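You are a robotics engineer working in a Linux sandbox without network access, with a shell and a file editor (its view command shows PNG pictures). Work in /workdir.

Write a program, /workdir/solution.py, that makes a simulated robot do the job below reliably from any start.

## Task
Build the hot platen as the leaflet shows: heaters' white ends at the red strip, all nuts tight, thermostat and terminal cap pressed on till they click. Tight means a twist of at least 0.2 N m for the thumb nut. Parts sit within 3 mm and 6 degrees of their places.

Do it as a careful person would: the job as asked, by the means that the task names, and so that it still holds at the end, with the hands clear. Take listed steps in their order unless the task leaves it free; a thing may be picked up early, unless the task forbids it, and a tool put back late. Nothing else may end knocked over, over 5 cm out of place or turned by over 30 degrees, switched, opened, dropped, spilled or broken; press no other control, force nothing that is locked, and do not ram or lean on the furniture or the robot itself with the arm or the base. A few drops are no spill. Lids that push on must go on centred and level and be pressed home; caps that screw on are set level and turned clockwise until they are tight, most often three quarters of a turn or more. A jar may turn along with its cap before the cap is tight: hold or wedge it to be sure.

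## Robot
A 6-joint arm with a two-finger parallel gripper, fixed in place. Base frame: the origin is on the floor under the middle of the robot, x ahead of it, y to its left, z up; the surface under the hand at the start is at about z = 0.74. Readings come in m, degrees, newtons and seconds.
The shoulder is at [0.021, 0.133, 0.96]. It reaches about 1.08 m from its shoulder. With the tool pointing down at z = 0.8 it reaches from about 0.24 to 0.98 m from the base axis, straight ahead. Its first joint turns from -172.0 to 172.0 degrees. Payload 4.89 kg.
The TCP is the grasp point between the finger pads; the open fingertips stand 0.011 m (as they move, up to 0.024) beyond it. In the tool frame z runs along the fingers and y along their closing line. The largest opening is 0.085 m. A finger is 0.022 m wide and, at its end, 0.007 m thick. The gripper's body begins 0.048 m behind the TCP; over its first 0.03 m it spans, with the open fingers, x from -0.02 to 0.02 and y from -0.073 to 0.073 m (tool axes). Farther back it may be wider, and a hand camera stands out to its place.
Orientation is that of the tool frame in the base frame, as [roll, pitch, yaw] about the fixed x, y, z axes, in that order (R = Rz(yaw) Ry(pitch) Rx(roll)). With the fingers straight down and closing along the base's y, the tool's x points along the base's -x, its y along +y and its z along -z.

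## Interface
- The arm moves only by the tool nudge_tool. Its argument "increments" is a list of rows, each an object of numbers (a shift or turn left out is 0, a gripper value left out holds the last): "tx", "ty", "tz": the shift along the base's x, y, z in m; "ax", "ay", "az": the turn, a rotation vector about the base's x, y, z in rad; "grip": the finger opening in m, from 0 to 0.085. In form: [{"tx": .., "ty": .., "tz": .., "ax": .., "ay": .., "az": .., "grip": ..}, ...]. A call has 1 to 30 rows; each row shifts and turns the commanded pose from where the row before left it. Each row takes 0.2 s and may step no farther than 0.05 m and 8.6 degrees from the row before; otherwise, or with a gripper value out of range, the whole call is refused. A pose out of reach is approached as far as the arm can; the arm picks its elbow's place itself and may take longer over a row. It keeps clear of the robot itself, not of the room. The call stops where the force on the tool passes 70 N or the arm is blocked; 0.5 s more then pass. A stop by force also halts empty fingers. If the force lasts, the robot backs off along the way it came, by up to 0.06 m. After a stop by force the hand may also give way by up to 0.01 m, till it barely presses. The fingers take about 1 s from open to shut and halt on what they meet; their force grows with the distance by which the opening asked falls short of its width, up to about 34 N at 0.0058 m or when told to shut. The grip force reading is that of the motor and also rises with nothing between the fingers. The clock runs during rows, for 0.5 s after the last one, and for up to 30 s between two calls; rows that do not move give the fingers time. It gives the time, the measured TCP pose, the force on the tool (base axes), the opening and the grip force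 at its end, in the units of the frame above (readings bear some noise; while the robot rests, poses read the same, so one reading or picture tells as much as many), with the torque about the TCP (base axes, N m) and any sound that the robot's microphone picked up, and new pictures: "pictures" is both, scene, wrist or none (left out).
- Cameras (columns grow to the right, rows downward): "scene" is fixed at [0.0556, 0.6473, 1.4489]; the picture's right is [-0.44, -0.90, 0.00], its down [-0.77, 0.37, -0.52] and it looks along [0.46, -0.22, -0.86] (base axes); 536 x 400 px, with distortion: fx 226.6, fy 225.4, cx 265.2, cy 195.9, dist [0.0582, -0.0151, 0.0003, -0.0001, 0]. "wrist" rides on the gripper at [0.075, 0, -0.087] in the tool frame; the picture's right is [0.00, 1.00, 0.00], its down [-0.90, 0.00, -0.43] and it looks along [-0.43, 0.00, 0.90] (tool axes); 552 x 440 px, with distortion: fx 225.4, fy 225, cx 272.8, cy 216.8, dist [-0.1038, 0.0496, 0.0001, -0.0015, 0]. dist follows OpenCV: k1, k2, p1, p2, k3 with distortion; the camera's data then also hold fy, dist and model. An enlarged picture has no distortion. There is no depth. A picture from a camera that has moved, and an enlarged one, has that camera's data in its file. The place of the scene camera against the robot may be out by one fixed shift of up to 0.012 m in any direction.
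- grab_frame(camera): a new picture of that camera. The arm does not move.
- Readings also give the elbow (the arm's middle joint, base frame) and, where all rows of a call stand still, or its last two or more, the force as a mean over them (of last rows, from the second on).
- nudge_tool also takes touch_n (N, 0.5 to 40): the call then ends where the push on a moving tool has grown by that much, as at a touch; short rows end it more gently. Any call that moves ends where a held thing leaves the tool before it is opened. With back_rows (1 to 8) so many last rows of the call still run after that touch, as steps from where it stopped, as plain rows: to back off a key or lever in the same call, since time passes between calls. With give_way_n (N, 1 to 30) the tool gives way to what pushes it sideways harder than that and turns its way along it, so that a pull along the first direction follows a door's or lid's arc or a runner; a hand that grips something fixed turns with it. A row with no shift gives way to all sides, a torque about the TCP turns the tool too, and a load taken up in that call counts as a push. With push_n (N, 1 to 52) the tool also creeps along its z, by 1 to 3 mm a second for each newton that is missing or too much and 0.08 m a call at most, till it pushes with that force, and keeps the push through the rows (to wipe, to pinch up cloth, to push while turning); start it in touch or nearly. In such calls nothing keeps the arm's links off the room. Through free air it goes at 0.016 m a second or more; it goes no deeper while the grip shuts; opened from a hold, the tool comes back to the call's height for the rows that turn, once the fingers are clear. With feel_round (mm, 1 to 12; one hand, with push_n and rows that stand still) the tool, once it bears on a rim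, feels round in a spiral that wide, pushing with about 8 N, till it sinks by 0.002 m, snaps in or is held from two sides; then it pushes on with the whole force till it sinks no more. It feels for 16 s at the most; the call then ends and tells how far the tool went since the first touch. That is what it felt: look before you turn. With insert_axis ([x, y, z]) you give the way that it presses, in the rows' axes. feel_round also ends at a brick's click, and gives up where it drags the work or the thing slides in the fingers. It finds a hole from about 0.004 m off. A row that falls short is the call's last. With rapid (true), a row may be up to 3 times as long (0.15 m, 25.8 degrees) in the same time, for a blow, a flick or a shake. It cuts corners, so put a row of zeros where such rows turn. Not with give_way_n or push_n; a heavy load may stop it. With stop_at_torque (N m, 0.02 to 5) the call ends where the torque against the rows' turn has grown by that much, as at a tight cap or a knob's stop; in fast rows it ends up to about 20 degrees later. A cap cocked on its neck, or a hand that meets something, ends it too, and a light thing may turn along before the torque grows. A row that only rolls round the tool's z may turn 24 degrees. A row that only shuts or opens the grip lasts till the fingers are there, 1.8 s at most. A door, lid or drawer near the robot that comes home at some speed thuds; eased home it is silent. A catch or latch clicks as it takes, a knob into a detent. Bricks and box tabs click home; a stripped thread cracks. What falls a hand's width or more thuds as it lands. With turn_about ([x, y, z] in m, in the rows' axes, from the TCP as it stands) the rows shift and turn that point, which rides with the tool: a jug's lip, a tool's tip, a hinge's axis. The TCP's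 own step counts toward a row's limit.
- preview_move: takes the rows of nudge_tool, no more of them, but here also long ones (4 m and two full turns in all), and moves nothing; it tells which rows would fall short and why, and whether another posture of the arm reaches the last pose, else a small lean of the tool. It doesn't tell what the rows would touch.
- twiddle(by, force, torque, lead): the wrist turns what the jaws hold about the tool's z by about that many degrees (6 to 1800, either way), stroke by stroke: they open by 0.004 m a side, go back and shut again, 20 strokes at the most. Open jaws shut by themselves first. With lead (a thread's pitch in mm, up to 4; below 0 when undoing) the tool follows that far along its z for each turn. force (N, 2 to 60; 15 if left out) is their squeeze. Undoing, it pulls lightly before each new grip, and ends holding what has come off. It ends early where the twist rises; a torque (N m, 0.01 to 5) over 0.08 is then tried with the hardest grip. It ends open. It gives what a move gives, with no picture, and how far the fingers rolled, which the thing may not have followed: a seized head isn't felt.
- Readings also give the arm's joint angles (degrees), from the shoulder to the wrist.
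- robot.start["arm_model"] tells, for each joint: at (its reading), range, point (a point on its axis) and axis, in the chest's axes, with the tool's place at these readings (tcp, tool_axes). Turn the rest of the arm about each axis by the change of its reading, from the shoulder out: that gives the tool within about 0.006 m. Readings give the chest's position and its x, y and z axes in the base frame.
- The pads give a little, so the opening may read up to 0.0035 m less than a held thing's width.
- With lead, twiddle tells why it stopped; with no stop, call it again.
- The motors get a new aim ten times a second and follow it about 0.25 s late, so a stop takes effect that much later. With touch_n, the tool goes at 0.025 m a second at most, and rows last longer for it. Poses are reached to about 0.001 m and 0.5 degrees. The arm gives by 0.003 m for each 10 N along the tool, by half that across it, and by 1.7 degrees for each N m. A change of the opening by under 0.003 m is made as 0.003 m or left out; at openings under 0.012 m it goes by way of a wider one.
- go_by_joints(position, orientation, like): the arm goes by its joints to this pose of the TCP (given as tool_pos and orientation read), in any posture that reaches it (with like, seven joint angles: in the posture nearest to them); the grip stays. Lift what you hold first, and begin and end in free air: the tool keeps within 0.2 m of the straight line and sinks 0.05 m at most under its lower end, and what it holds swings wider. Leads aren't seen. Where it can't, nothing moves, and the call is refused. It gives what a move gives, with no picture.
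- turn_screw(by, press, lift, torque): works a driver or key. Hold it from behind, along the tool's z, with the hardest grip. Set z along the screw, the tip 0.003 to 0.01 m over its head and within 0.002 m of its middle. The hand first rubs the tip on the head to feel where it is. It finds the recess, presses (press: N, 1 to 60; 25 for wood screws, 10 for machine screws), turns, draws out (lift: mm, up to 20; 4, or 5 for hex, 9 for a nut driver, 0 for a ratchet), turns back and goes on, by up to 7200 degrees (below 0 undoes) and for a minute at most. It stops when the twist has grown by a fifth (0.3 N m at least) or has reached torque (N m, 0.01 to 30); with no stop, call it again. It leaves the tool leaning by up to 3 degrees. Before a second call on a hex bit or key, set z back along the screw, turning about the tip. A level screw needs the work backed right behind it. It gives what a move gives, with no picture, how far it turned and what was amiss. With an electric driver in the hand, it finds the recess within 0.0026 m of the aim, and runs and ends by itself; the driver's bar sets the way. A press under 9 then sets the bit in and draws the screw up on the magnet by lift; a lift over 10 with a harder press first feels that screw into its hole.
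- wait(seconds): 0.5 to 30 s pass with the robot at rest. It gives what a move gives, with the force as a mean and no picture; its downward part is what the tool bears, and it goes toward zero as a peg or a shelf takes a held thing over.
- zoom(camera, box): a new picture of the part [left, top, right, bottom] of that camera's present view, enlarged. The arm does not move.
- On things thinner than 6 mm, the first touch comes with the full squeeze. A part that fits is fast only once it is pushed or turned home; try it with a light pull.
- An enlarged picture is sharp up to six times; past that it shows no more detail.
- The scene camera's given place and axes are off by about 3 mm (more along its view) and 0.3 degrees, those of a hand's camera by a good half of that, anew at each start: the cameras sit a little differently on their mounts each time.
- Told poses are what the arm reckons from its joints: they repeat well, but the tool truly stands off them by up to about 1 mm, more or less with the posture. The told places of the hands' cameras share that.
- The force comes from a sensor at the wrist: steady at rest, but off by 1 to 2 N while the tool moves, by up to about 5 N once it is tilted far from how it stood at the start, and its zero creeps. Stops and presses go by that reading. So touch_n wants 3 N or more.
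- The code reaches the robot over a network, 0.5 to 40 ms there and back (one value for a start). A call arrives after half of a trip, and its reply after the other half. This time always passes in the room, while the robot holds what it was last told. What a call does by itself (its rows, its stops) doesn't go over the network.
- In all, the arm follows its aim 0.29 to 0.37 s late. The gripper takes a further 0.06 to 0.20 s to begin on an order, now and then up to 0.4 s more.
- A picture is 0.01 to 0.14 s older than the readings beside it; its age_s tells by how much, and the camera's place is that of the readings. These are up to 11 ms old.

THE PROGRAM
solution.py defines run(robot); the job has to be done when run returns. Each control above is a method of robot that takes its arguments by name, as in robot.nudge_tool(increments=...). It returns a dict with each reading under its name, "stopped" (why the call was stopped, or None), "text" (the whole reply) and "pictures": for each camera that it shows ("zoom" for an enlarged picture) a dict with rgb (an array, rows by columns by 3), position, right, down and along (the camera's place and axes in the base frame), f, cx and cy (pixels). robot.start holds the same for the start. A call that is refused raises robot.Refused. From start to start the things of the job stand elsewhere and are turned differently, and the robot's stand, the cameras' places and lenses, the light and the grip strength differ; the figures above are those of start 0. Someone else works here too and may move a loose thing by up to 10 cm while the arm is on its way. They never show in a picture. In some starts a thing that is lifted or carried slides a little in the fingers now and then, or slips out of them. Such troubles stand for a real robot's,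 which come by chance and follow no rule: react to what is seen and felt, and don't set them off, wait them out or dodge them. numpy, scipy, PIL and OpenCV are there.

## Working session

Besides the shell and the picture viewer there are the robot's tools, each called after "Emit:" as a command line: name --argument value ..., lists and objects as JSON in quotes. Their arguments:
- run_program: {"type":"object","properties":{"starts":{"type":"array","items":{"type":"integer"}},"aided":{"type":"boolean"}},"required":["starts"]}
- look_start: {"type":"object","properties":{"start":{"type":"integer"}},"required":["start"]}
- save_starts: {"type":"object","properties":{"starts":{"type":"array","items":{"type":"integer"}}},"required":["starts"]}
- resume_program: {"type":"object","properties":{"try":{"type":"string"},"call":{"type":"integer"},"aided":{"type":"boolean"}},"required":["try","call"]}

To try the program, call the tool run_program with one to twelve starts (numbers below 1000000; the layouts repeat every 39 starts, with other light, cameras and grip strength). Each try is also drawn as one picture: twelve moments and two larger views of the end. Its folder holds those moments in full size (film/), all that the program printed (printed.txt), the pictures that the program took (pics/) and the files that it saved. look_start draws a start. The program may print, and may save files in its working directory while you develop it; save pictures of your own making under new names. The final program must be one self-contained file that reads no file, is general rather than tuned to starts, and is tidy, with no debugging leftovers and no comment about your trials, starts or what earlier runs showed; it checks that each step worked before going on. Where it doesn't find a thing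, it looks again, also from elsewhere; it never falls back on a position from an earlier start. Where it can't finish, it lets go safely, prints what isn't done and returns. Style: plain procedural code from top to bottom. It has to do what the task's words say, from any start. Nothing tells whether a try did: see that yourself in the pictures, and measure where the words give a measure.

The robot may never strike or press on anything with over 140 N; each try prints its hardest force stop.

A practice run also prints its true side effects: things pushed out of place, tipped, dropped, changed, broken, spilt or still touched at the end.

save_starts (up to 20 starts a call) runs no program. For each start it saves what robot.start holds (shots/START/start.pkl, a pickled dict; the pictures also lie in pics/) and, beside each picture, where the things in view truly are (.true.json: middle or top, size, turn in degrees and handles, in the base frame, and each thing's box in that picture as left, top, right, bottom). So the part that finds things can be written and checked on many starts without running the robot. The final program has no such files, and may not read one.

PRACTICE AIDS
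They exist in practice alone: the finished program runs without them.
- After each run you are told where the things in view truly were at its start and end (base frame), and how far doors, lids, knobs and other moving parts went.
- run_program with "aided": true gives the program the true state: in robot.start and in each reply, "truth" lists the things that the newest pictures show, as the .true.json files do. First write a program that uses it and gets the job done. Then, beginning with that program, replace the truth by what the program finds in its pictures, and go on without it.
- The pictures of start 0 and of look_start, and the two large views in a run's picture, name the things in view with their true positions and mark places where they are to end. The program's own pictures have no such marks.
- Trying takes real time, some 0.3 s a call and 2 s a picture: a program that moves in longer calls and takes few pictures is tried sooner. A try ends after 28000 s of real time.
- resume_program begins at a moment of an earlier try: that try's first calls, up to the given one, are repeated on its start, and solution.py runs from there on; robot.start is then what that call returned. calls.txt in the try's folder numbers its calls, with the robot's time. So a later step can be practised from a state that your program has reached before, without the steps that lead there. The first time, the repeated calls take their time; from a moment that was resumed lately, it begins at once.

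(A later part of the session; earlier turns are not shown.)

```bash
cd /workdir && cat src/a_*.py src/b_*.py src/c_*.py
```

```text
"""Builds the hot platen: heaters, thermostat, sensor, bars, blocks, spacers, cover, nuts, cap."""
from itertools import product

import cv2
import numpy as np
from scipy import ndimage
from scipy.spatial.transform import Rotation

MM = 0.001
TABLE = 0.74
UP = np.array([0.0, 0.0, 1.0])
STATE = {}


# ---------------------------------------------------------------- poses (4 x 4 matrices)

def pose(position=(0, 0, 0), turn=None):
    matrix = np.eye(4)
    matrix[:3, 3] = position
    if turn is not None:
        matrix[:3, :3] = turn
    return matrix


def spin(axis, degrees):
    return Rotation.from_euler(axis, degrees, degrees=True).as_matrix()


def twist(six):
    """The pose of a shift (first three) and a rotation vector (last three)."""
    return pose(six[:3], cv2.Rodrigues(np.array(six[3:6], float))[0])


def inverse(matrix):
    return pose(-matrix[:3, :3].T @ matrix[:3, 3], matrix[:3, :3].T)


def carry(matrix, points):
    return np.asarray(points, float) @ matrix[:3, :3].T + matrix[:3, 3]


def shifted(matrix, shift):
    return pose(matrix[:3, 3] + shift, matrix[:3, :3])


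def heading(vector):
    return np.degrees(np.arctan2(vector[1], vector[0]))


def towards(degrees):
    return np.array([np.cos(np.radians(degrees)), np.sin(np.radians(degrees)), 0])


def unit(vector):
    return vector / np.linalg.norm(vector)


def angle_between(a, b):
    return np.degrees(np.arccos(np.clip(unit(a) @ unit(b), -1, 1)))


def apart(a, b):
    """The level distance between two points."""
    return np.linalg.norm((a - b)[:2])


def among(point, others):
    return any(apart(point, other) < 0.015 for other in others)


# ---------------------------------------------------------------- shapes of the parts (given in mm)

def ring(radius, z, x=0, y=0):
    turn = np.linspace(0, 2 * np.pi, 48, endpoint=False)
    return np.stack([x + radius * np.cos(turn), y + radius * np.sin(turn), np.full(48, z)], 1) * MM


def barrel(radius, low, high, fillet=0, x=0, y=0):
    """An upright cylinder whose top edge is rounded."""
    top = [ring(radius - fillet * (1 - np.cos(a)), high - fillet * (1 - np.sin(a)), x, y)
           for a in np.linspace(0, np.pi / 2, 4 if fillet else 1)]
    return np.vstack([ring(radius, low, x, y)] + top)


def cuboid(xs, ys, zs):
    return np.array([(x, y, z) for x in xs for y in ys for z in zs], float) * MM


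def rod(start, end, fillet=1):
    """A length of a heater, along x."""
    return barrel(6.2, start, end, fillet) @ spin("y", 90).T


STANDING, LYING, UPSIDE_DOWN, TOPPLED = (0, 50), (50, 130), (130, 181), (50, 181)
# Weights of red, green and blue by which the inside of a shape is higher than the outside.
BRIGHT, DARK, WARM, LEAFY = (0.7, 0.3, 0), (-0.5, -0.5, 0), (1, 0, -1), (0, 1, -1)
REDDER, GREENER, COOL = (1, -0.5, -0.5), (-0.5, 1, -0.5), (-1, 0.5, 0.5)
# Tints: the logs of red/green and blue/green, less those of the table.
RED, GREEN, TEAL, BRASS, YELLOW = (1.1, -0.17), (-0.5, -0.52), (-0.37, -0.07), (0.37, -0.82), (0.2, -1.1)
STEEL, WHITE, COPPER, PALE_GREEN, WOOD = (0.18, -0.15), (0.15, -0.11), (0.6, -0.6), (0.06, -0.39), (0.35, -0.46)


def shape(points, colour, tilts=(0, 181), beyond=(UP, -99), blur=0.1):
    """A convex outline that shows at these tilts of its part, and beyond a plane (normal, distance).

    Colour None takes any edge; blur is how much wider or narrower the outline may seem.
    """
    return {"points": points, "colour": colour, "tilts": tilts, "beyond": beyond, "blur": blur * MM}


def holed_slab(half_width, top, colour):
    holes = [shape(ring(3.9, top, x=x), tuple(-c for c in colour), STANDING) for x in (-72, 72)]
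    return holes + [shape(cuboid((-80.8, 80.8), (-half_width, half_width), (top,)), colour, STANDING),
                    shape(cuboid((-80.8, 80.8), (half_width,), (0, top)), colour, LYING)]


STUDS = [(-72, 52), (72, -52), (72, 52), (-72, -52)]
SOCKET, POST, TERMINAL = (0, -20), (0, 20), (0, 55)
STRIP = cuboid((-57.6, 57.6), (68.8, 73.8), (16, 23))
PLATE = [shape(cuboid((-84.5, 84.5), (-74.7, 74.7), (16,)), BRIGHT), shape(STRIP, REDDER),
         *(shape(barrel(3, 29, 78, 0.7, x, y), None, beyond=(UP, 32)) for x, y in STUDS)]

# A part's origin is the middle of its foot, with z up. The base's y points to the red strip, the cover's y to its
# terminal. A heater's origin is its middle, and its x points to the white end.
SHAPES = {
    "base": PLATE + [shape(barrel(7.4, 16, 28, 0, *SOCKET), WARM), shape(ring(3.3, 28, *SOCKET), DARK)],
    "heater": [shape(rod(47, 65), BRIGHT, beyond=((1, 0, 0), 47.5), blur=0.3),
               shape(rod(47, 47, 0), None, beyond=(UP, 2.5)), shape(rod(-64.7, 64.7, 0), STEEL, blur=0.5),
               shape(-rod(47, 65), None, beyond=((-1, 0, 0), 64), blur=0.5)],
    "thermostat": [shape(barrel(8, 7, 18.2, 1.8), REDDER, (0, LYING[1])),
                   shape(barrel(8, 7, 18.2, 1.8), REDDER, UPSIDE_DOWN, (UP, 8)),
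                   shape(barrel(7.7, 0, 7), None, TOPPLED, (-UP, -6.5)), shape(ring(3.2, 0), DARK, UPSIDE_DOWN)],
    "sensor": [shape(barrel(6.5, 11, 29, 1.6), GREENER), shape(barrel(3, 0, 11), None, TOPPLED, (-UP, -10.5))],
    "bar": holed_slab(8.9, 10, WARM),
    "block": holed_slab(18.9, 12, LEAFY),
    "spacer": [shape(ring(8, 14), BRIGHT, STANDING), shape(ring(3.5, 14), DARK, STANDING),
               shape(barrel(8, 0, 14), WARM)],
    "cover": [shape(cuboid((-89.8, 89.8), (-79.9, 79.9), (27,)), BRIGHT), shape(barrel(16.8, 27, 55, 1.9), COOL),
              shape(barrel(6.7, 32, 40, 0.8, *TERMINAL), WARM)] + [shape(ring(3.9, 27, x, y), DARK) for x, y in STUDS],
    "nut": [shape(barrel(12.7, 5, 15), WARM), shape(ring(3.3, 15), DARK, STANDING),
            shape(ring(3.3, 0), DARK, UPSIDE_DOWN), shape(barrel(7, 0, 5), WARM, LYING, (-UP, -4.5))],
    "cap": [shape(barrel(11.9, 0, 18, 2.7), DARK)],
}
HEATER_ENDS = [shape(rod(47, 65), BRIGHT, beyond=((1, 0, 0), 63.5)), SHAPES["heater"][1], SHAPES["heater"][3]]
HEATER_PLAIN = [shape(rod(x, x, 0), None, beyond=(UP, 2.5)) for x in (-55, 38)]
ROUND = ("thermostat", "sensor", "spacer", "nut", "cap")
SLABS = ("bar", "block")
LONG = ("heater", *SLABS)

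# The patch by which a part is spotted: its tint, how far that may be off, its middle, its half length and width.
PATCHES = {
    "base": (RED, 0.55, (0, 71.3, 20), (57, 3)),
    "heater": (STEEL, 0.12, (0, 0, 0), (63, 5)),
    "thermostat": (RED, 0.55, (0, 0, 13), (7, 7)),
    "sensor": (GREEN, 0.4, (0, 0, 20), (6, 6)),
    "bar": (COPPER, 0.17, (0, 0, 5), (79, 8)),
    "block": (PALE_GREEN, 0.15, (0, 0, 6), (79, 18)),
    "spacer": (WHITE, 0.11, (0, 0, 7), (7, 7)),
    "cover": (TEAL, 0.2, (0, 0, 43), (16, 16)),
    "nut": (BRASS, 0.25, (0, 0, 10), (11, 11)),
    "cap": (WHITE, 0.2, (0, 0, 9), (11, 11)),
}

# What bears out a part and tells its ends apart: tilts, spots, their tint, how far that may be off, the share that shows it.
MARKS = {
    "thermostat": [(STANDING, ring(4, 18), RED, 0.7, 1), (LYING, cuboid((-3, 3), (-3, 3), (2, 3, 4)), STEEL, 0.17, 1),
                   (LYING, cuboid((-3, 3), (-3, 3), (11, 13, 15)), RED, 0.6, 0.7),
                   (UPSIDE_DOWN, ring(8, 13), RED, 0.6, 0.1)],
    "sensor": [(STANDING, np.vstack([ring(radius, 29) for radius in (1, 2.5, 4)]), GREEN, 0.5, 1),
               (TOPPLED, cuboid((0,), (0,), range(2, 9)), STEEL, 0.17, 1)],
}

# Each part's width between the fingers and the height of its grip point.
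GRIPS = {"heater": (12.3, 1), "thermostat": (15.8, 13), "sensor": (12.8, 22), "bar": (18, 7), "block": (38, 8),
         "spacer": (15.6, 8), "cover": (34, 40), "nut": (25, 11), "cap": (23.8, 10)}

# The leaflet's steps in their order, with the seats on the base (x, y, z, turn).
SEATS = {
    "heater": [(x, 0, 22.2, 90) for x in (-17.6, 17.6, -46.8, 46.8)],
    "thermostat": [(*POST, 26, 0)],
    "sensor": [(*SOCKET, 17, 0)],
    "bar": [(0, y, 28.6, 0) for y in (52, -52)],
    "block": [(0, y, 38.8, 0) for y in (52, -52)],
    "spacer": [(x, y, 51, 0) for x, y in STUDS],
    "cover": [(0, 0, 41, 0)],
    "nut": [(x, y, 68, 0) for x, y in STUDS],
    "cap": [(*TERMINAL, 73, 0)],
}
# How far over its seat a part first meets what it goes on to, and below what height it has found its way.
ENTRIES = {"heater": (10, 4.5), "thermostat": (7, 4), "sensor": (11, 5), "bar": (50, 8), "block": (40, 8),
           "spacer": (28, 7), "cover": (13, 5), "nut": (11, 7.8), "cap": (9, 5)}
PEGS = {"spacer": shape(barrel(3, 0, 27, 0.7), None, beyond=(UP, 3)),
        "nut": shape(barrel(3, 0, 10, 0.7), None, beyond=(UP, 2)), "cap": shape(barrel(6.7, 0, 8, 0.8), WARM)}
CLICKING = ("thermostat", "cap")
NUT_TORQUE = 0.3

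# What the hand has to keep clear of on the bare base.
BASE_SOLIDS = ([cuboid((-85, 85), (-75, 75), (16,)), ring(7.4, 28, *SOCKET), ring(8, 26, *POST), ring(3, 32, *POST)]
               + [cuboid((-58, 58), (31 * side, 74 * side), (25,)) for side in (-1, 1)]
               + [ring(6, 79, x, y) for x, y in STUDS])


def width_of(kind):
    return GRIPS[kind][0] * MM


def points_of(kind):
    return np.vstack([s["points"] for s in SHAPES[kind]] + [[(0, 0, 0)]])


def patch_middle(kind):
    return np.array(PATCHES[kind][2]) * MM


def tilt_of(place):
    return angle_between(place[:3, 2], UP)


def finger_reach(opening):
    """How far the fingertips stand beyond the TCP."""
    return np.interp(opening, [0, 0.016, 0.03, 0.04, 0.05, 0.07, 0.085], [24.2, 24.4, 24, 22.9, 21.3, 16.5, 11.1]) * MM


def hand_pieces(opening):
    """Convex pieces that cover the fingers, their links and the gripper's body, in the tool frame."""
    half, tip = opening / 2 / MM, finger_reach(opening) / MM
    pieces = [cuboid((-20, 20), (-45, 45), (-75, -47))]
    for side in (np.array([1, 1, 1]), np.array([1, -1, 1])):
        pieces.append(cuboid((-11, 11), (half + 0.3, half + 7.5), (tip - 38, tip)) * side)
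        pieces.append(np.vstack([cuboid((-8, 8), (half + 5, half + 12), (tip - 3,)),
                                 cuboid((-8, 8), (half + 5, half + 17), (tip - 15, tip - 40))]) * side)
        pieces.append(np.vstack([cuboid((-19, 19), (half + 2, half + 21), (tip - 32,)),
                                 cuboid((-19, 19), (min(half + 2, 8), half + 44), (-47,))]) * side)
    return pieces


# ---------------------------------------------------------------- pictures and model fits

NARROW, WIDE = (1.5, 1, 0.7), (4, 2.5, 1.5, 0.7)


def best_of(fits):
    return max(fits, key=lambda fitted: fitted[1])


def camera_pose(view):
    return view["told"] @ twist(STATE["mount_error"])


def project(view, points, camera=None):
    local = carry(inverse(camera_pose(view) if camera is None else camera), points)
    return view["centre"] + view["f"] * local[..., :2] / np.maximum(local[..., 2:], 0.005)


def on_level(view, pixels, height):
    """Where the rays through these pixels meet the level plane at that height."""
    camera = camera_pose(view)
    flat = (np.asarray(pixels, float) - view["centre"]) / view["f"]
    rays = np.concatenate([flat, np.ones(flat.shape[:-1] + (1,))], -1) @ camera[:3, :3].T
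    return camera[:3, 3] + rays * (height - camera[2, 3]) / np.minimum(rays[..., 2:], -0.05)


def pixels_per_metre(view, point):
    return view["f"] / max(carry(inverse(camera_pose(view)), point)[2], 0.02)


def sample(image, pixels):
    grid = np.asarray(pixels, np.float32).reshape(len(pixels), -1, 2)
    values = cv2.remap(image, grid, None, cv2.INTER_LINEAR, borderMode=cv2.BORDER_REPLICATE)
    return values.reshape(np.shape(pixels)[:-1] + image.shape[2:])


def in_sight(view, pixels, heights=TABLE):
    """Which pixels lie in the picture and show what is at these heights, with nothing known in front of it."""
    height, width = view["roof"].shape
    u, v = np.round(pixels[..., 0]).astype(int), np.round(pixels[..., 1]).astype(int)
    inside = (u >= 1) & (u < width - 1) & (v >= 1) & (v < height - 1)
    return inside & (view["roof"][np.clip(v, 0, height - 1), np.clip(u, 0, width - 1)] < heights)


def hide_behind(view, solids):
    """The view with all that lies lower than these convex solids hidden where they show."""
    roof = view["roof"].copy()
    for solid in sorted(solids, key=lambda points: points[:, 2].max()):
        hull = cv2.convexHull(np.int32(project(view, solid) + 0.5))
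        cv2.fillConvexPoly(roof, hull, solid[:, 2].max() - MM)
        cv2.polylines(roof, [hull], True, solid[:, 2].max() - MM, 3)
    return dict(view, roof=np.maximum(roof, view["roof"]))


def outline(view, place, points):
    """Evenly spread model points on the outline of a convex shape, with the outward normals in the picture."""
    flat = project(view, carry(place, points))
    order = cv2.convexHull(flat.astype(np.float32), returnPoints=False)[:, 0]
    order = np.append(order, order[0])
    steps = np.diff(flat[order], axis=0)
    lengths = np.maximum(np.linalg.norm(steps, axis=1), 1e-6)
    run = np.append(0, np.cumsum(lengths))
    count = int(np.clip(run[-1] / 3, 24, 120))
    at = (np.arange(count) + 0.5) * run[-1] / count
    side = np.searchsorted(run, at) - 1
    share = ((at - run[side]) / lengths[side])[:, None]
    found = points[order[side]] * (1 - share) + points[order[side + 1]] * share
    normals = steps[side][:, ::-1] * [1, -1] / lengths[side, None]
    return found, normals


def log_colours(image):
    """Logs of red/green, blue/green and green."""
    logs = np.log(image + 8)
    return np.stack([logs[..., 0] - logs[..., 1], logs[..., 2] - logs[..., 1], logs[..., 1]], -1)


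def edge_strength(profiles, colour):
    """How much each step along these outward profiles looks like leaving a shape of that colour."""
    def slope(values):
        return ndimage.gaussian_filter1d(values, 1.2, axis=1, order=1, mode="nearest")

    if colour is None:
        return np.linalg.norm(slope(profiles), axis=2)
    if len(colour) == 3:
        return -slope(profiles) @ np.array(colour, float)
    unlike = np.linalg.norm(log_colours(profiles)[..., :2] - STATE["table_tint"] - colour, axis=2)
    return 60 * slope(np.minimum(unlike / np.linalg.norm(colour), 1.2)) + 0.2 * np.linalg.norm(slope(profiles), axis=2)


def find_edges(view, place, shape, reach):
    """Looks across a shape's outline, reach metres either way, for the edge that the shape should make."""
    points, normals = outline(view, place, shape["points"])
    pixels = project(view, carry(place, points))
    heights = carry(place, points)[:, 2]
    seen = in_sight(view, pixels, heights) & (points @ shape["beyond"][0] > shape["beyond"][1] * MM)
    points, normals, pixels, heights = points[seen], normals[seen], pixels[seen], heights[seen]
    if not len(points):
        return None
    scale = pixels_per_metre(view, carry(place, points.mean(0)))
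    half = max(reach * scale, 2.0)
    step = max(half / 8, 0.5)
    offsets = np.arange(-np.ceil(half / step) - 3, np.ceil(half / step) + 4) * step
    across = pixels[:, None] + offsets[None, :, None] * normals[:, None]
    along = normals[:, None, ::-1] * [1, -1]
    profile = sum(sample(view["image"], across + k * along) for k in (-1, 0, 1)) / 3
    strength = edge_strength(profile, shape["colour"]) * max(3.0, 3.0 / step)
    strength[~in_sight(view, across, heights[:, None])] = 0
    peak = (strength[:, 1:-1] >= strength[:, :-2]) & (strength[:, 1:-1] > strength[:, 2:])
    merit = np.where(peak, np.sqrt(np.maximum(strength[:, 1:-1], 0)), 0) * np.exp(-0.5 * (offsets[1:-1] / half) ** 2)
    best = np.argmax(merit, axis=1) + 1
    rows = np.arange(len(best))
    left, mid, right = strength[rows, best - 1], strength[rows, best], strength[rows, best + 1]
    fine = np.clip(0.5 * (left - right) / np.minimum(left - 2 * mid + right, -1e-6), -1, 1)
    targets = pixels + (offsets[best] + fine * step)[:, None] * normals
    weights = np.where(merit[rows, best - 1] > 0, np.clip((mid - 3) / 10, 0, 1), 0)
    return {"view": view, "points": points, "normals": normals, "targets": targets, "weights": weights, "scale": scale,
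            "blur": shape["blur"] * scale, "merit": merit[rows, best - 1]}


def edge_errors(edges, place, mount_error):
    """How far each found edge lies from the model's, in pixels."""
    cameras = {id(e["view"]): e["view"]["told"] @ twist(mount_error) for e in edges}
    return np.concatenate([
        np.sum((project(e["view"], carry(place, e["points"]), cameras[id(e["view"])]) - e["targets"]) * e["normals"], 1)
        for e in edges])


def fit(views, shapes, guess, freedom, reaches=(3, 1.5, 0.7, 0.5), calibrate=False):
    """Moves a model from a guessed pose onto the edges in the pictures.

    freedom gives the likely error of the guess in the model's axes (three shifts in mm, three turns in degrees),
    reaches the width of each round's search in mm. With calibrate, the camera's mount is fitted too.
    Returns the pose and the share of the outlines that the pictures bear out.
    """
    spread = np.maximum(np.r_[np.array(freedom[:3]) * MM, np.radians(freedom[3:])], 1e-7)
    state = np.zeros(6)
    if calibrate:
        spread = np.r_[spread, [3 * MM] * 3, np.radians([0.3] * 3)]
        state = np.r_[state, STATE["mount_error"]]
    shapes = [s for s in shapes if s["tilts"][0] <= tilt_of(guess) < s["tilts"][1]]
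    score = 0.0
    for reach in reaches:
        place = guess @ twist(state)
        edges = [find_edges(view, place, shape, reach * MM) for view in views for shape in shapes]
        edges = [e for e in edges if e]
        if not edges:
            return guess, 0.0
        counts = [len(e["weights"]) for e in edges]
        weights = np.concatenate([e["weights"] for e in edges])
        scales = np.repeat([e["scale"] for e in edges], counts)
        blurs = np.repeat(np.diag([e["blur"] for e in edges]), counts, axis=0)
        slack = np.maximum(0.35 * reach * MM * scales, 0.6)

        def errors_at(x):
            return edge_errors(edges, guess @ twist(x), x[6:] if calibrate else STATE["mount_error"])

        errors = errors_at(state)
        slopes = np.stack([(errors_at(state + 1e-5 * axis) - errors) / 1e-5 for axis in np.eye(len(state))], 1)
        slopes = np.hstack([slopes, blurs])
        unknowns, priors = np.r_[state, np.zeros(len(edges))], np.r_[spread, np.ones(len(edges))] ** -2
        for _ in range(4):
            trust = weights / (1 + (errors / slack) ** 2) ** 2 / (2 * slack) ** 2
            normal = slopes.T @ (slopes * trust[:, None]) + np.diag(priors)
            unknowns = unknowns - np.linalg.solve(normal, slopes.T @ (trust * errors) + unknowns * priors)
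            state = unknowns[:len(spread)]
            errors = errors_at(state) + blurs @ unknowns[len(spread):]
        if calibrate:
            STATE["mount_error"] = state[6:].copy()
        score = np.sum(weights * (np.abs(errors) < np.maximum(0.4 * MM * scales, 0.9))) / max(len(weights), 30)
    return guess @ twist(state), score
```

```bash
cd /workdir && cat src/d_*.py src/e_*.py src/f_*.py
```

```text
def told_pose(picture):
    axes = np.stack([picture["right"], picture["down"], picture["along"]], 1)
    return pose(picture["position"], Rotation.from_matrix(axes).as_matrix())


def make_view(picture):
    return {"told": told_pose(picture), "f": picture["f"], "centre": np.array([picture["cx"], picture["cy"]]),
            "image": picture["rgb"].astype(np.float32), "roof": np.zeros(picture["rgb"].shape[:2], np.float32)}


def make_wrist_view(picture, opening):
    """A view that also holds the tool's pose and knows where the hand is in the way."""
    view = make_view(picture)
    view["tool"] = view["told"] @ inverse(STATE["mount"])
    for piece in hand_pieces(opening):
        cv2.fillConvexPoly(view["roof"], cv2.convexHull(np.int32(project(view, carry(view["tool"], piece)))), np.inf)
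    return view
# ---------------------------------------------------------------- spotting parts

CELL = 0.002


def bluest_colour(view):
    colours = log_colours(cv2.blur(view["image"], (5, 5)))[view["roof"] == 0]
    blue = colours[:, 1] - colours[:, 0]
    return np.median(colours[(blue > np.percentile(blue, 75)) & (colours[:, 2] > np.log(60))], axis=0)


def top_view(view, point, half=0.2, level=0.008):
    """The picture laid on a plane that high over the table round a point, in colours against the table's."""
    steps = np.arange(-half, half, CELL)
    spots = np.stack(np.meshgrid(point[0] + steps, point[1] + steps, [TABLE + level]), -1)[:, :, 0]
    pixels = project(view, spots)
    smooth = cv2.GaussianBlur(view["image"], (0, 0), 0.4 * CELL * pixels_per_metre(view, point))
    colours = log_colours(sample(smooth, pixels))
    tint = colours[..., :2] - STATE["table_tint"]
    seen = in_sight(view, pixels)
    bare = seen & (np.linalg.norm(tint, axis=2) < 0.09)
    shade = colours[..., 2] - np.median(colours[..., 2][bare if bare.sum() > 200 else ...])
    return {"view": view, "middle": point, "spots": spots, "tint": tint, "shade": shade, "seen": seen,
            "bare": bare & (shade > -0.6)}


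def likeness(tints, tint, tolerance):
    return np.clip(2.5 - 2 * np.linalg.norm(tints - tint, axis=-1) / tolerance, 0, 1)


def stencil(half_length, half_width, angle, gap, band):
    """An even weight over the cells that lie between gap and gap + band outside a patch (mm, degrees)."""
    size = int((half_length + half_width / 3 + gap + band) * MM / CELL) + 1
    x, y = np.meshgrid(*[np.arange(-size, size + 1) * CELL / MM] * 2)
    along, across = np.abs(np.tensordot(spin("z", -angle)[:2, :2], [x, y], 1))
    outside = np.maximum(along - half_length, across - half_width)
    if half_length == half_width:
        outside = np.hypot(x, y) - half_width
    cells = ((outside > gap) & (outside <= gap + band)).astype(np.float32)
    return cells / cells.sum()


def colour_match(top, kind):
    """How well each cell of a top view has a part's colour, and how much of that is owed to the platen."""
    matching = likeness(top["tint"], *PATCHES[kind][:2]) * top["seen"]
    known = np.zeros_like(top["seen"])
    if kind == "cap":
        matching *= np.clip(-4 * top["shade"] - 1.6, 0, 1)
    if kind == "spacer":
        matching *= np.clip(4 * top["shade"] + 3.2, 0, 1)
    if kind == "heater":
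        # On the plate, steel shows only by being darker.
        plate = covered_by(top, carry(STATE["base"], points_of("base"))) & (matching > 0)
        if plate.any():
            matching[plate] *= np.clip(6 * (np.percentile(top["shade"][plate], 80) - top["shade"][plate]) - 1, 0, 1)
    if kind == "thermostat":
        known = covered_by(top, carry(STATE["base"], STRIP), 1)
    for other, seat in STATE["placed"]:
        if other == kind and kind in LONG:
            known |= covered_by(top, carry(seat_pose(seat), points_of(kind)), 0)
    return np.float32(matching), np.float32(matching * known)


def bore_on_plate(top):
    """A pale part that stands on the plate shows only by its dark bore. Returns it as a list of patches."""
    plate = covered_by(top, carry(STATE["base"], cuboid((-85, 85), (-75, 75), (30,))), 0)
    for x, y in STUDS:
        plate &= ~covered_by(top, carry(STATE["base"], barrel(3, 30, 78, 0, x, y)))
    depth = cv2.erode(top["shade"], np.uint8(stencil(5, 5, 0, 0, 1.2) > 0)) - top["shade"]
    depth *= plate * likeness(cv2.blur(top["tint"], (5, 5)), WHITE, 0.15)
    return [(0.4, top["spots"].reshape(-1, 3)[np.argmax(depth)], 0)] if depth.max() > 0.6 else []


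def patches(top, kind):
    """Places in a top view whose colour and size are a part's, the best first: (strength, spot, heading)."""
    size = PATCHES[kind][3]
    matching, known = colour_match(top, kind)
    angles = [0] if size[0] == size[1] else np.arange(0, 180, 4)
    answers = []
    for angle in angles:
        inside, around = (cv2.filter2D(cells, -1, stencil(*size, angle, *band), borderType=cv2.BORDER_CONSTANT)
                          for cells, band in ((matching - 0.7 * known, (-20, 20)), (matching - known, (5, 7))))
        answers.append(inside - 1.5 * around)
    best, turns = np.max(answers, axis=0), np.argmax(answers, axis=0)
    found = []
    while best.max() > 0.3 and len(found) < 6:
        cell = np.unravel_index(np.argmax(best), best.shape)
        spot, angle = top["spots"][cell], angles[turns[cell]]
        local = np.abs((top["spots"] - spot) @ spin("z", angle)) / MM
        near = (local[..., 0] < 1.3 * size[0] + 4) & (local[..., 1] < size[1] + 6)
        if len(angles) == 1:
            spot = np.average(top["spots"][near], axis=0, weights=(matching - 0.9 * known)[near])
        found.append((best[cell], spot, angle))
        best[near] = 0
    if kind == "thermostat":
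        # Upside down it shows nothing but its steel foot, and looks like a spacer.
        found += [(strength / 3, spot, 0) for strength, spot, _ in patches(top, "spacer") if not over_platen(spot, 0)]
    return found + (bore_on_plate(top) if kind in ("thermostat", "spacer") else [])


def bare_share(top, spot, kind):
    """How much of a spot's surroundings is bare table; next to none round a drawing on the leaflet."""
    distance = np.linalg.norm(top["spots"] - spot, axis=2)
    inner, outer = (0.02, 0.04) if kind in ROUND else (0.04, 0.13)
    around = (distance > inner) & (distance < outer) & top["seen"]
    return np.sum(top["bare"] & around) / max(around.sum(), 1)


def cover_heading(view, knob):
    """The heading of the cover's x, told by its brass terminal and the yellow sign opposite."""
    smooth = cv2.blur(view["image"], (3, 3))
    support = 0
    for tint, radii, depth in ((BRASS, (49, 55, 61), -6), (YELLOW, (-42, -50, -58), -16)):
        pixels = project(view, np.stack([ring(radius, depth) for radius in radii]) + knob)
        tints = log_colours(sample(smooth, pixels))[..., :2] - STATE["table_tint"]
        support += np.sum(likeness(tints, tint, 0.22) * in_sight(view, pixels), axis=0)
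    return heading(ring(1, 0)[np.argmax(ndimage.gaussian_filter1d(support, 1, mode="wrap"))]) - 90


def covered_by(top, points, margin=2):
    """The cells of a top view in which the solid with these corner points shows."""
    cells = np.zeros(top["seen"].shape, np.uint8)
    corner = top["spots"][0, 0]
    shadow = on_level(top["view"], project(top["view"], points), corner[2])
    cv2.fillConvexPoly(cells, cv2.convexHull(np.int32((shadow - corner)[:, :2] / CELL + 0.5)), 1)
    return top["seen"] & (cv2.dilate(cells, None, iterations=margin) > 0)


def lowest(kind, place):
    return carry(place, points_of(kind))[:, 2].min() - TABLE


def white_end(views, place):
    """How much brighter a heater is at the end that should be white than anywhere along the rest of it."""
    lengths = np.arange(-60, 62, 3)
    spots = np.stack([cuboid((x,), range(-4, 5, 2), (2,)) for x in lengths])
    steps = []
    for view in views:
        pixels = project(view, carry(place, spots))
        levels = log_colours(sample(view["image"], pixels))[..., 2].mean(1)
        white, steel = (levels[in_sight(view, pixels).all(1) & part] for part in (lengths > 50, lengths < 43))
        if len(white) > 1 and len(steel) > 8:
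            steps.append(np.median(white) - np.percentile(steel, 90))
    return np.clip(np.mean(steps or [0.25]), -0.3, 0.45)


def fit_part(views, kind, guess, freedom, reaches):
    """Fits a part. A heater's score also counts how much sharper the edges across it are at its ends than between."""
    def sharpness(shapes, reach):
        edges = [find_edges(view, place, across, reach * MM) for view in views for across in shapes]
        return np.mean([np.log(e["merit"].mean() + 1) for e in edges if e] or [1])

    place, score = fit(views, SHAPES[kind], guess, freedom, reaches)
    if kind == "heater":
        score += 0.5 * sharpness(HEATER_ENDS, 1) - 0.35 * sharpness(HEATER_PLAIN, 5) - 0.58
    return place, score


def fit_ends(views, kind, place, guess, play=1):
    """Mends a fit of a heater that has caught its long sides but not its ends. Returns the pose and its score."""
    first = fit_part(views, kind, place, np.zeros(6), (0.7,))
    if kind != "heater":
        return first
    other = best_of(fit_part(views, kind, guess @ pose([shift * MM, 0, 0]), (3, 1, play, 0, play, 1), WIDE)
                    for shift in (-15, -10, -5, 5, 10, 15))
    differs = abs((inverse(place) @ other[0])[0, 3]) > 3 * MM
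    return other if differs and other[1] > first[1] + 0.08 else first


def open_end(views, place):
    """How much darker than its rim a cap is inside the end that should be open, or not so at the other end."""
    steps = []
    for view, (z, outward) in product(views, ((0, -1), (18, 1))):
        if outward * unit(carry(inverse(place), camera_pose(view)[:3, 3]))[2] > 0.3:
            rim, bore = (np.median(sample(view["image"], project(view, carry(place, ring(r, z))))) for r in (9, 5.5))
            steps.append(outward * (0.2 - np.log((rim + 4) / (bore + 4))))
    return np.clip(np.mean(steps or [0]), -0.3, 0)


def marks_score(views, kind, place):
    """About zero if a part is that way round, and about -0.3 if the marks on its ends do not show."""
    if kind == "heater":
        return white_end(views, place) - 0.3
    if kind == "cap":
        return open_end(views, place)
    score = 0
    for tilts, spots, tint, tolerance, share in MARKS.get(kind, ()):
        if not tilts[0] <= tilt_of(place) < tilts[1]:
            continue
        shown = [(view, project(view, carry(place, spots))) for view in views]
        colours = np.vstack([sample(view["image"], pixels)[in_sight(view, pixels)] for view, pixels in shown])
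        if not len(colours):
            return -0.1
        tints = log_colours(colours)[:, :2] - STATE["table_tint"]
        uneven = 1 - np.mean(likeness(tints, np.median(tints, axis=0), 0.25)) if tilts == STANDING else 0
        score += min(0.3 * (np.mean(likeness(tints, tint, tolerance)) / share - 1) - uneven, 0)
    return max(score, -0.3)


def resting_turns(kind, angle):
    """The ways in which a part can rest when its patch has that heading, the usual ones first."""
    turns = [spin("z", angle)]
    if kind in ("base", "heater"):
        turns += [spin("z", angle + more) for more in (180, -2.5, 2.5, 177.5, 182.5)]
    if kind in LONG:
        turns += [turn @ spin("y", slope) for turn in turns[:2] for slope in (-8, 8, -18, 18)]
    if kind in SLABS:
        turns.append(spin("xz", [90, angle]))
    if kind == "cover":
        turns += [spin("zyz", [angle - way, slope, way]) for slope in (15, 30) for way in range(0, 360, 45)]
    if kind in ROUND:
        turns += [spin("yz", [90, lie]) for lie in range(0, 180 if kind == "spacer" else 360, 20)]
        turns += [spin("x", 180)] * (kind != "spacer")
    return turns


def identify(views, kind, middle, angle):
    """Tries the ways in which a part can rest with its patch at middle. Returns the best pose and its score."""
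    def attempt(guess):
        tilt = tilt_of(guess)
        if kind in ROUND:
            freedom = (4, 4, 4, 15, 6, 0) if LYING[0] < tilt < LYING[1] else (4, 4, 4, 1, 1, 0)
        elif kind == "cover" and tilt > 2:
            freedom = (8, 8, 8, 8, 8, 6)
        else:
            freedom = (4, 4, 4, 6 if tilt > 2 and kind != "heater" else 1, 6 if tilt > 2 or kind == "heater" else 1, 4)
        reaches = {"cover": (12, 8, 5), "base": (9, 6), "block": (9, 6), "bar": (7, 5)}.get(kind, ())
        place, score = fit(views, SHAPES[kind], guess, freedom, reaches + WIDE)
        sunk = len(views) > 1 and lowest(kind, place) < -4 * MM
        return place, 0.0 if sunk else score + marks_score(views, kind, place)

    def merit(result):
        return result[1] - 0.1 * (tilt_of(result[0]) > STANDING[1]) - 0.05 * (tilt_of(result[0]) > 4)

    turns = resting_turns(kind, cover_heading(views[0], middle) if kind == "cover" else angle)
    # A heater's white end is no part of its patch on the bright plate.
    centres = [patch_middle(kind)] + [np.array([-0.009, 0, 0])] * (kind == "heater" and bool(over_platen(middle)))
    results, ray = [], camera_pose(views[0])[:3, 3] - middle
    for centre, turn in product(centres, turns):
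        guess = pose(middle - turn @ centre, turn)
        results.append(attempt(shifted(guess, max(-lowest(kind, guess) - 2 * MM, 0) * ray / ray[2])))
        if len(results) == 1 + (kind in ("base", "heater")) and max(map(merit, results)) > 0.8:
            return max(results, key=merit)
    results += [attempt(place) for place, _ in sorted(results, key=merit)[-3:]]
    return max(results, key=merit)


# ---------------------------------------------------------------- the arm and the hand's camera

def take_in(reply):
    """Keeps the readings of a reply and hands it on."""
    STATE["tool"] = pose(reply["tool_pos"], spin("xyz", reply["orientation"]))
    STATE["opening"], STATE["lift"] = reply["gripper_width"], reply["force"][2]
    STATE["clicked"] |= any(sound in str(reply.get("heard")) for sound in ("snap", "click"))
    return reply


def call(name, **arguments):
    """Runs a control that ends where it likes. Returns why it stopped."""
    reply = take_in(getattr(STATE["robot"], name)(**arguments))
    STATE["aim"] = STATE["tool"]
    return reply["stopped"] or ""


def radius_of(point):
    return np.linalg.norm((point - STATE["shoulder"])[:2])


def bearing_of(point):
    return heading(point - STATE["shoulder"])


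def wrist_for(position, down):
    """For a TCP and its z: the way from the first wrist joint to the second, that joint's height, the spare reach."""
    wrist = position - 0.242 * down - STATE["shoulder"]
    plane = spin("z", heading(wrist) - np.degrees(np.arcsin(min(0.1333 / np.linalg.norm(wrist[:2]), 1))))
    outward = unit(np.cross(down, plane[:, 1]))
    first = wrist - 0.0997 * outward
    return outward, first[2] + STATE["shoulder"][2], 0.817 - np.linalg.norm((first @ plane)[[0, 2]])


def last_joint(tool):
    outward = wrist_for(tool[:3, 3], tool[:3, 2])[0]
    return np.degrees(np.arctan2(np.cross(tool[:3, 0], outward) @ tool[:3, 2], -outward @ tool[:3, 0]))


def with_last_joint(position, down, degrees):
    outward = wrist_for(position, down)[0]
    x = np.sin(np.radians(degrees)) * np.cross(outward, down) - np.cos(np.radians(degrees)) * outward
    return pose(position, np.stack([x, np.cross(down, x), down], 1))


def within_reach(tool):
    _, height, spare = wrist_for(tool[:3, 3], tool[:3, 2])
    return spare > 0.009 and height > TABLE + 0.11 and abs(last_joint(tool)) < 166


def drawn_in(tool):
    """The pose itself, or drawn towards the robot till the arm reaches it."""
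    while wrist_for(tool[:3, 3], tool[:3, 2])[2] < 0.004 and radius_of(tool[:3, 3]) > 0.5:
        tool = shifted(tool, -0.003 * towards(bearing_of(tool[:3, 3])))
    return tool


def route(start, end):
    """The goals that lead to end without winding the last joint past its stop."""
    first, last = last_joint(start), last_joint(end)
    count = int(abs(last - first) // 60) + 1
    between = [(start * (1 - share) + end * share, first + (last - first) * share)
               for share in np.arange(1, count) / count]
    return [drawn_in(with_last_joint(mix[:3, 3], unit(mix[:3, 2]), joint)) for mix, joint in between] + [end]


def difference(start, end):
    """The shift and the turn, in the base's axes, that lead from one pose to another."""
    return np.r_[end[:3, 3] - start[:3, 3], Rotation.from_matrix(end[:3, :3] @ start[:3, :3].T).as_rotvec()]


def alike(a, b, distance, degrees):
    change = np.abs(difference(a, b))
    return change[:3].max() < distance and np.degrees(change[3:].max()) < degrees


def changed(tool, change):
    return pose(tool[:3, 3] + change[:3], twist(change)[:3, :3] @ tool[:3, :3])


def rows_between(start, end, step):
    change = difference(start, end)
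    count = int(max(np.linalg.norm(change[:3]) / step, np.degrees(np.linalg.norm(change[3:])) / 8.4)) + 1
    return [dict(zip(("tx", "ty", "tz", "ax", "ay", "az"), map(float, change / count))) for _ in range(count)]


def move(*goals, step=0.045, grip=None, **options):
    """Goes through the goals in straight lines. Returns why it stopped early, or an empty text."""
    rows, start = [], STATE["aim"]
    for goal in goals:
        for end in route(start, goal):
            rows += rows_between(start, end, step)
            start = end
    if grip is not None:
        rows[min(3, len(rows) - 1)]["grip"] = float(grip)
    rows += [{}] * (0 if options else 2)
    for first in range(0, len(rows), 30):
        stopped = call("nudge_tool", increments=rows[first:first + 30], **options)
        if stopped:
            return stopped
    miss = difference(goals[-1], STATE["tool"])
    if np.linalg.norm(miss[:3]) > 4 * MM:
        return "fell short"
    STATE["aim"] = changed(goals[-1], 0.3 * miss)
    return ""


def rise(height, **options):
    return move(drawn_in(shifted(STATE["aim"], height * UP)), step=0.02, **options)


def travel(goal, grip=None):
    """Goes to a goal by a height at which the hand and what it holds clear the platen, and warily down from there."""
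    ends = STATE["aim"], goal
    hanging = np.vstack([STATE["load"], cuboid((-11, 11), (-50, 50), (25,))])
    height = TABLE + (0.092 if free_seats("cover") else 0.108) - min(np.min(hanging @ end[2, :3]) for end in ends)
    goals = [drawn_in(shifted(end, max(height - end[2, 3], 0) * UP)) for end in ends]
    if goal[2, 3] > height - 0.008:
        return move(*goals, drawn_in(goal), grip=grip)
    return move(*goals, grip=grip) or move(drawn_in(goal), step=0.005, touch_n=12) or move(drawn_in(goal))


def settle(goal, points):
    """Corrects the arm's small misses till these points of the tool stand where the goal wants them."""
    for _ in range(4):
        if np.abs(carry(goal, points) - carry(STATE["tool"], points))[:, :2].max() < 0.3 * MM:
            return
        aim = changed(STATE["aim"], 0.6 * difference(STATE["tool"], goal))
        if move(shifted(aim, 0.003 * UP), aim):
            return


def push(newtons, **options):
    """Pushes straight down with that force, and eases off again."""
    resting = STATE["lift"]
    call("nudge_tool", increments=[{}] * (3 if newtons < 10 else 6), push_n=newtons, insert_axis=[0, 0, -1], **options)
    for _ in range(4):
        if STATE["lift"] - resting < 2.5:
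            return
        call("nudge_tool", increments=[{"tz": 0.4 * MM * (STATE["lift"] - resting)}])


def set_grip(opening):
    """Opens or shuts the fingers. A stop by force cancels the order, so then it is given again."""
    for _ in range(3):
        if not take_in(STATE["robot"].nudge_tool(increments=[{"grip": float(opening)}]))["stopped"]:
            return
        STATE["aim"] = STATE["tool"]


def tool_turn(yaw, lean=0):
    """Fingers down with the camera looking towards yaw; lean tips the fingers that way."""
    return spin("yz", [-lean, yaw]) @ np.diag([-1.0, 1.0, -1.0])


def lens_pixels(points):
    """Where points show in the wrist camera's whole picture."""
    lens = STATE["lens"]
    local = carry(inverse(STATE["tool"] @ STATE["mount"] @ twist(STATE["mount_error"])), points)
    flat = np.clip(local[:, :2] / np.maximum(local[:, 2:], 0.005), -1.5, 1.5)
    squared = np.sum(flat ** 2, 1, keepdims=True)
    bent = flat * (1 + lens["dist"][0] * squared + lens["dist"][1] * squared ** 2)
    return bent * lens["f"] + [lens["cx"], lens["cy"]]


def look(points, margin):
    """A picture by the wrist camera, enlarged to these points and a margin round them."""
    size = np.array(STATE["lens"]["rgb"].shape[1::-1], float)
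    corners = (np.reshape(points, (-1, 1, 3)) + cuboid(*[(-1, 1)] * 3) / MM * margin).reshape(-1, 3)
    pixels = np.clip(lens_pixels(corners), 0, size)
    span = size * np.clip(np.max(np.ptp(pixels, axis=0) / size), 1 / 6, 1)
    low = np.clip((pixels.min(0) + pixels.max(0) - span) / 2, 0, size - span)
    reply = STATE["robot"].zoom(camera="wrist", box=[int(round(edge)) for edge in (*low, *(low + span))])
    view = make_wrist_view(reply["pictures"]["zoom"], STATE["opening"])
    STATE["tool"] = view["tool"]
    return view
```

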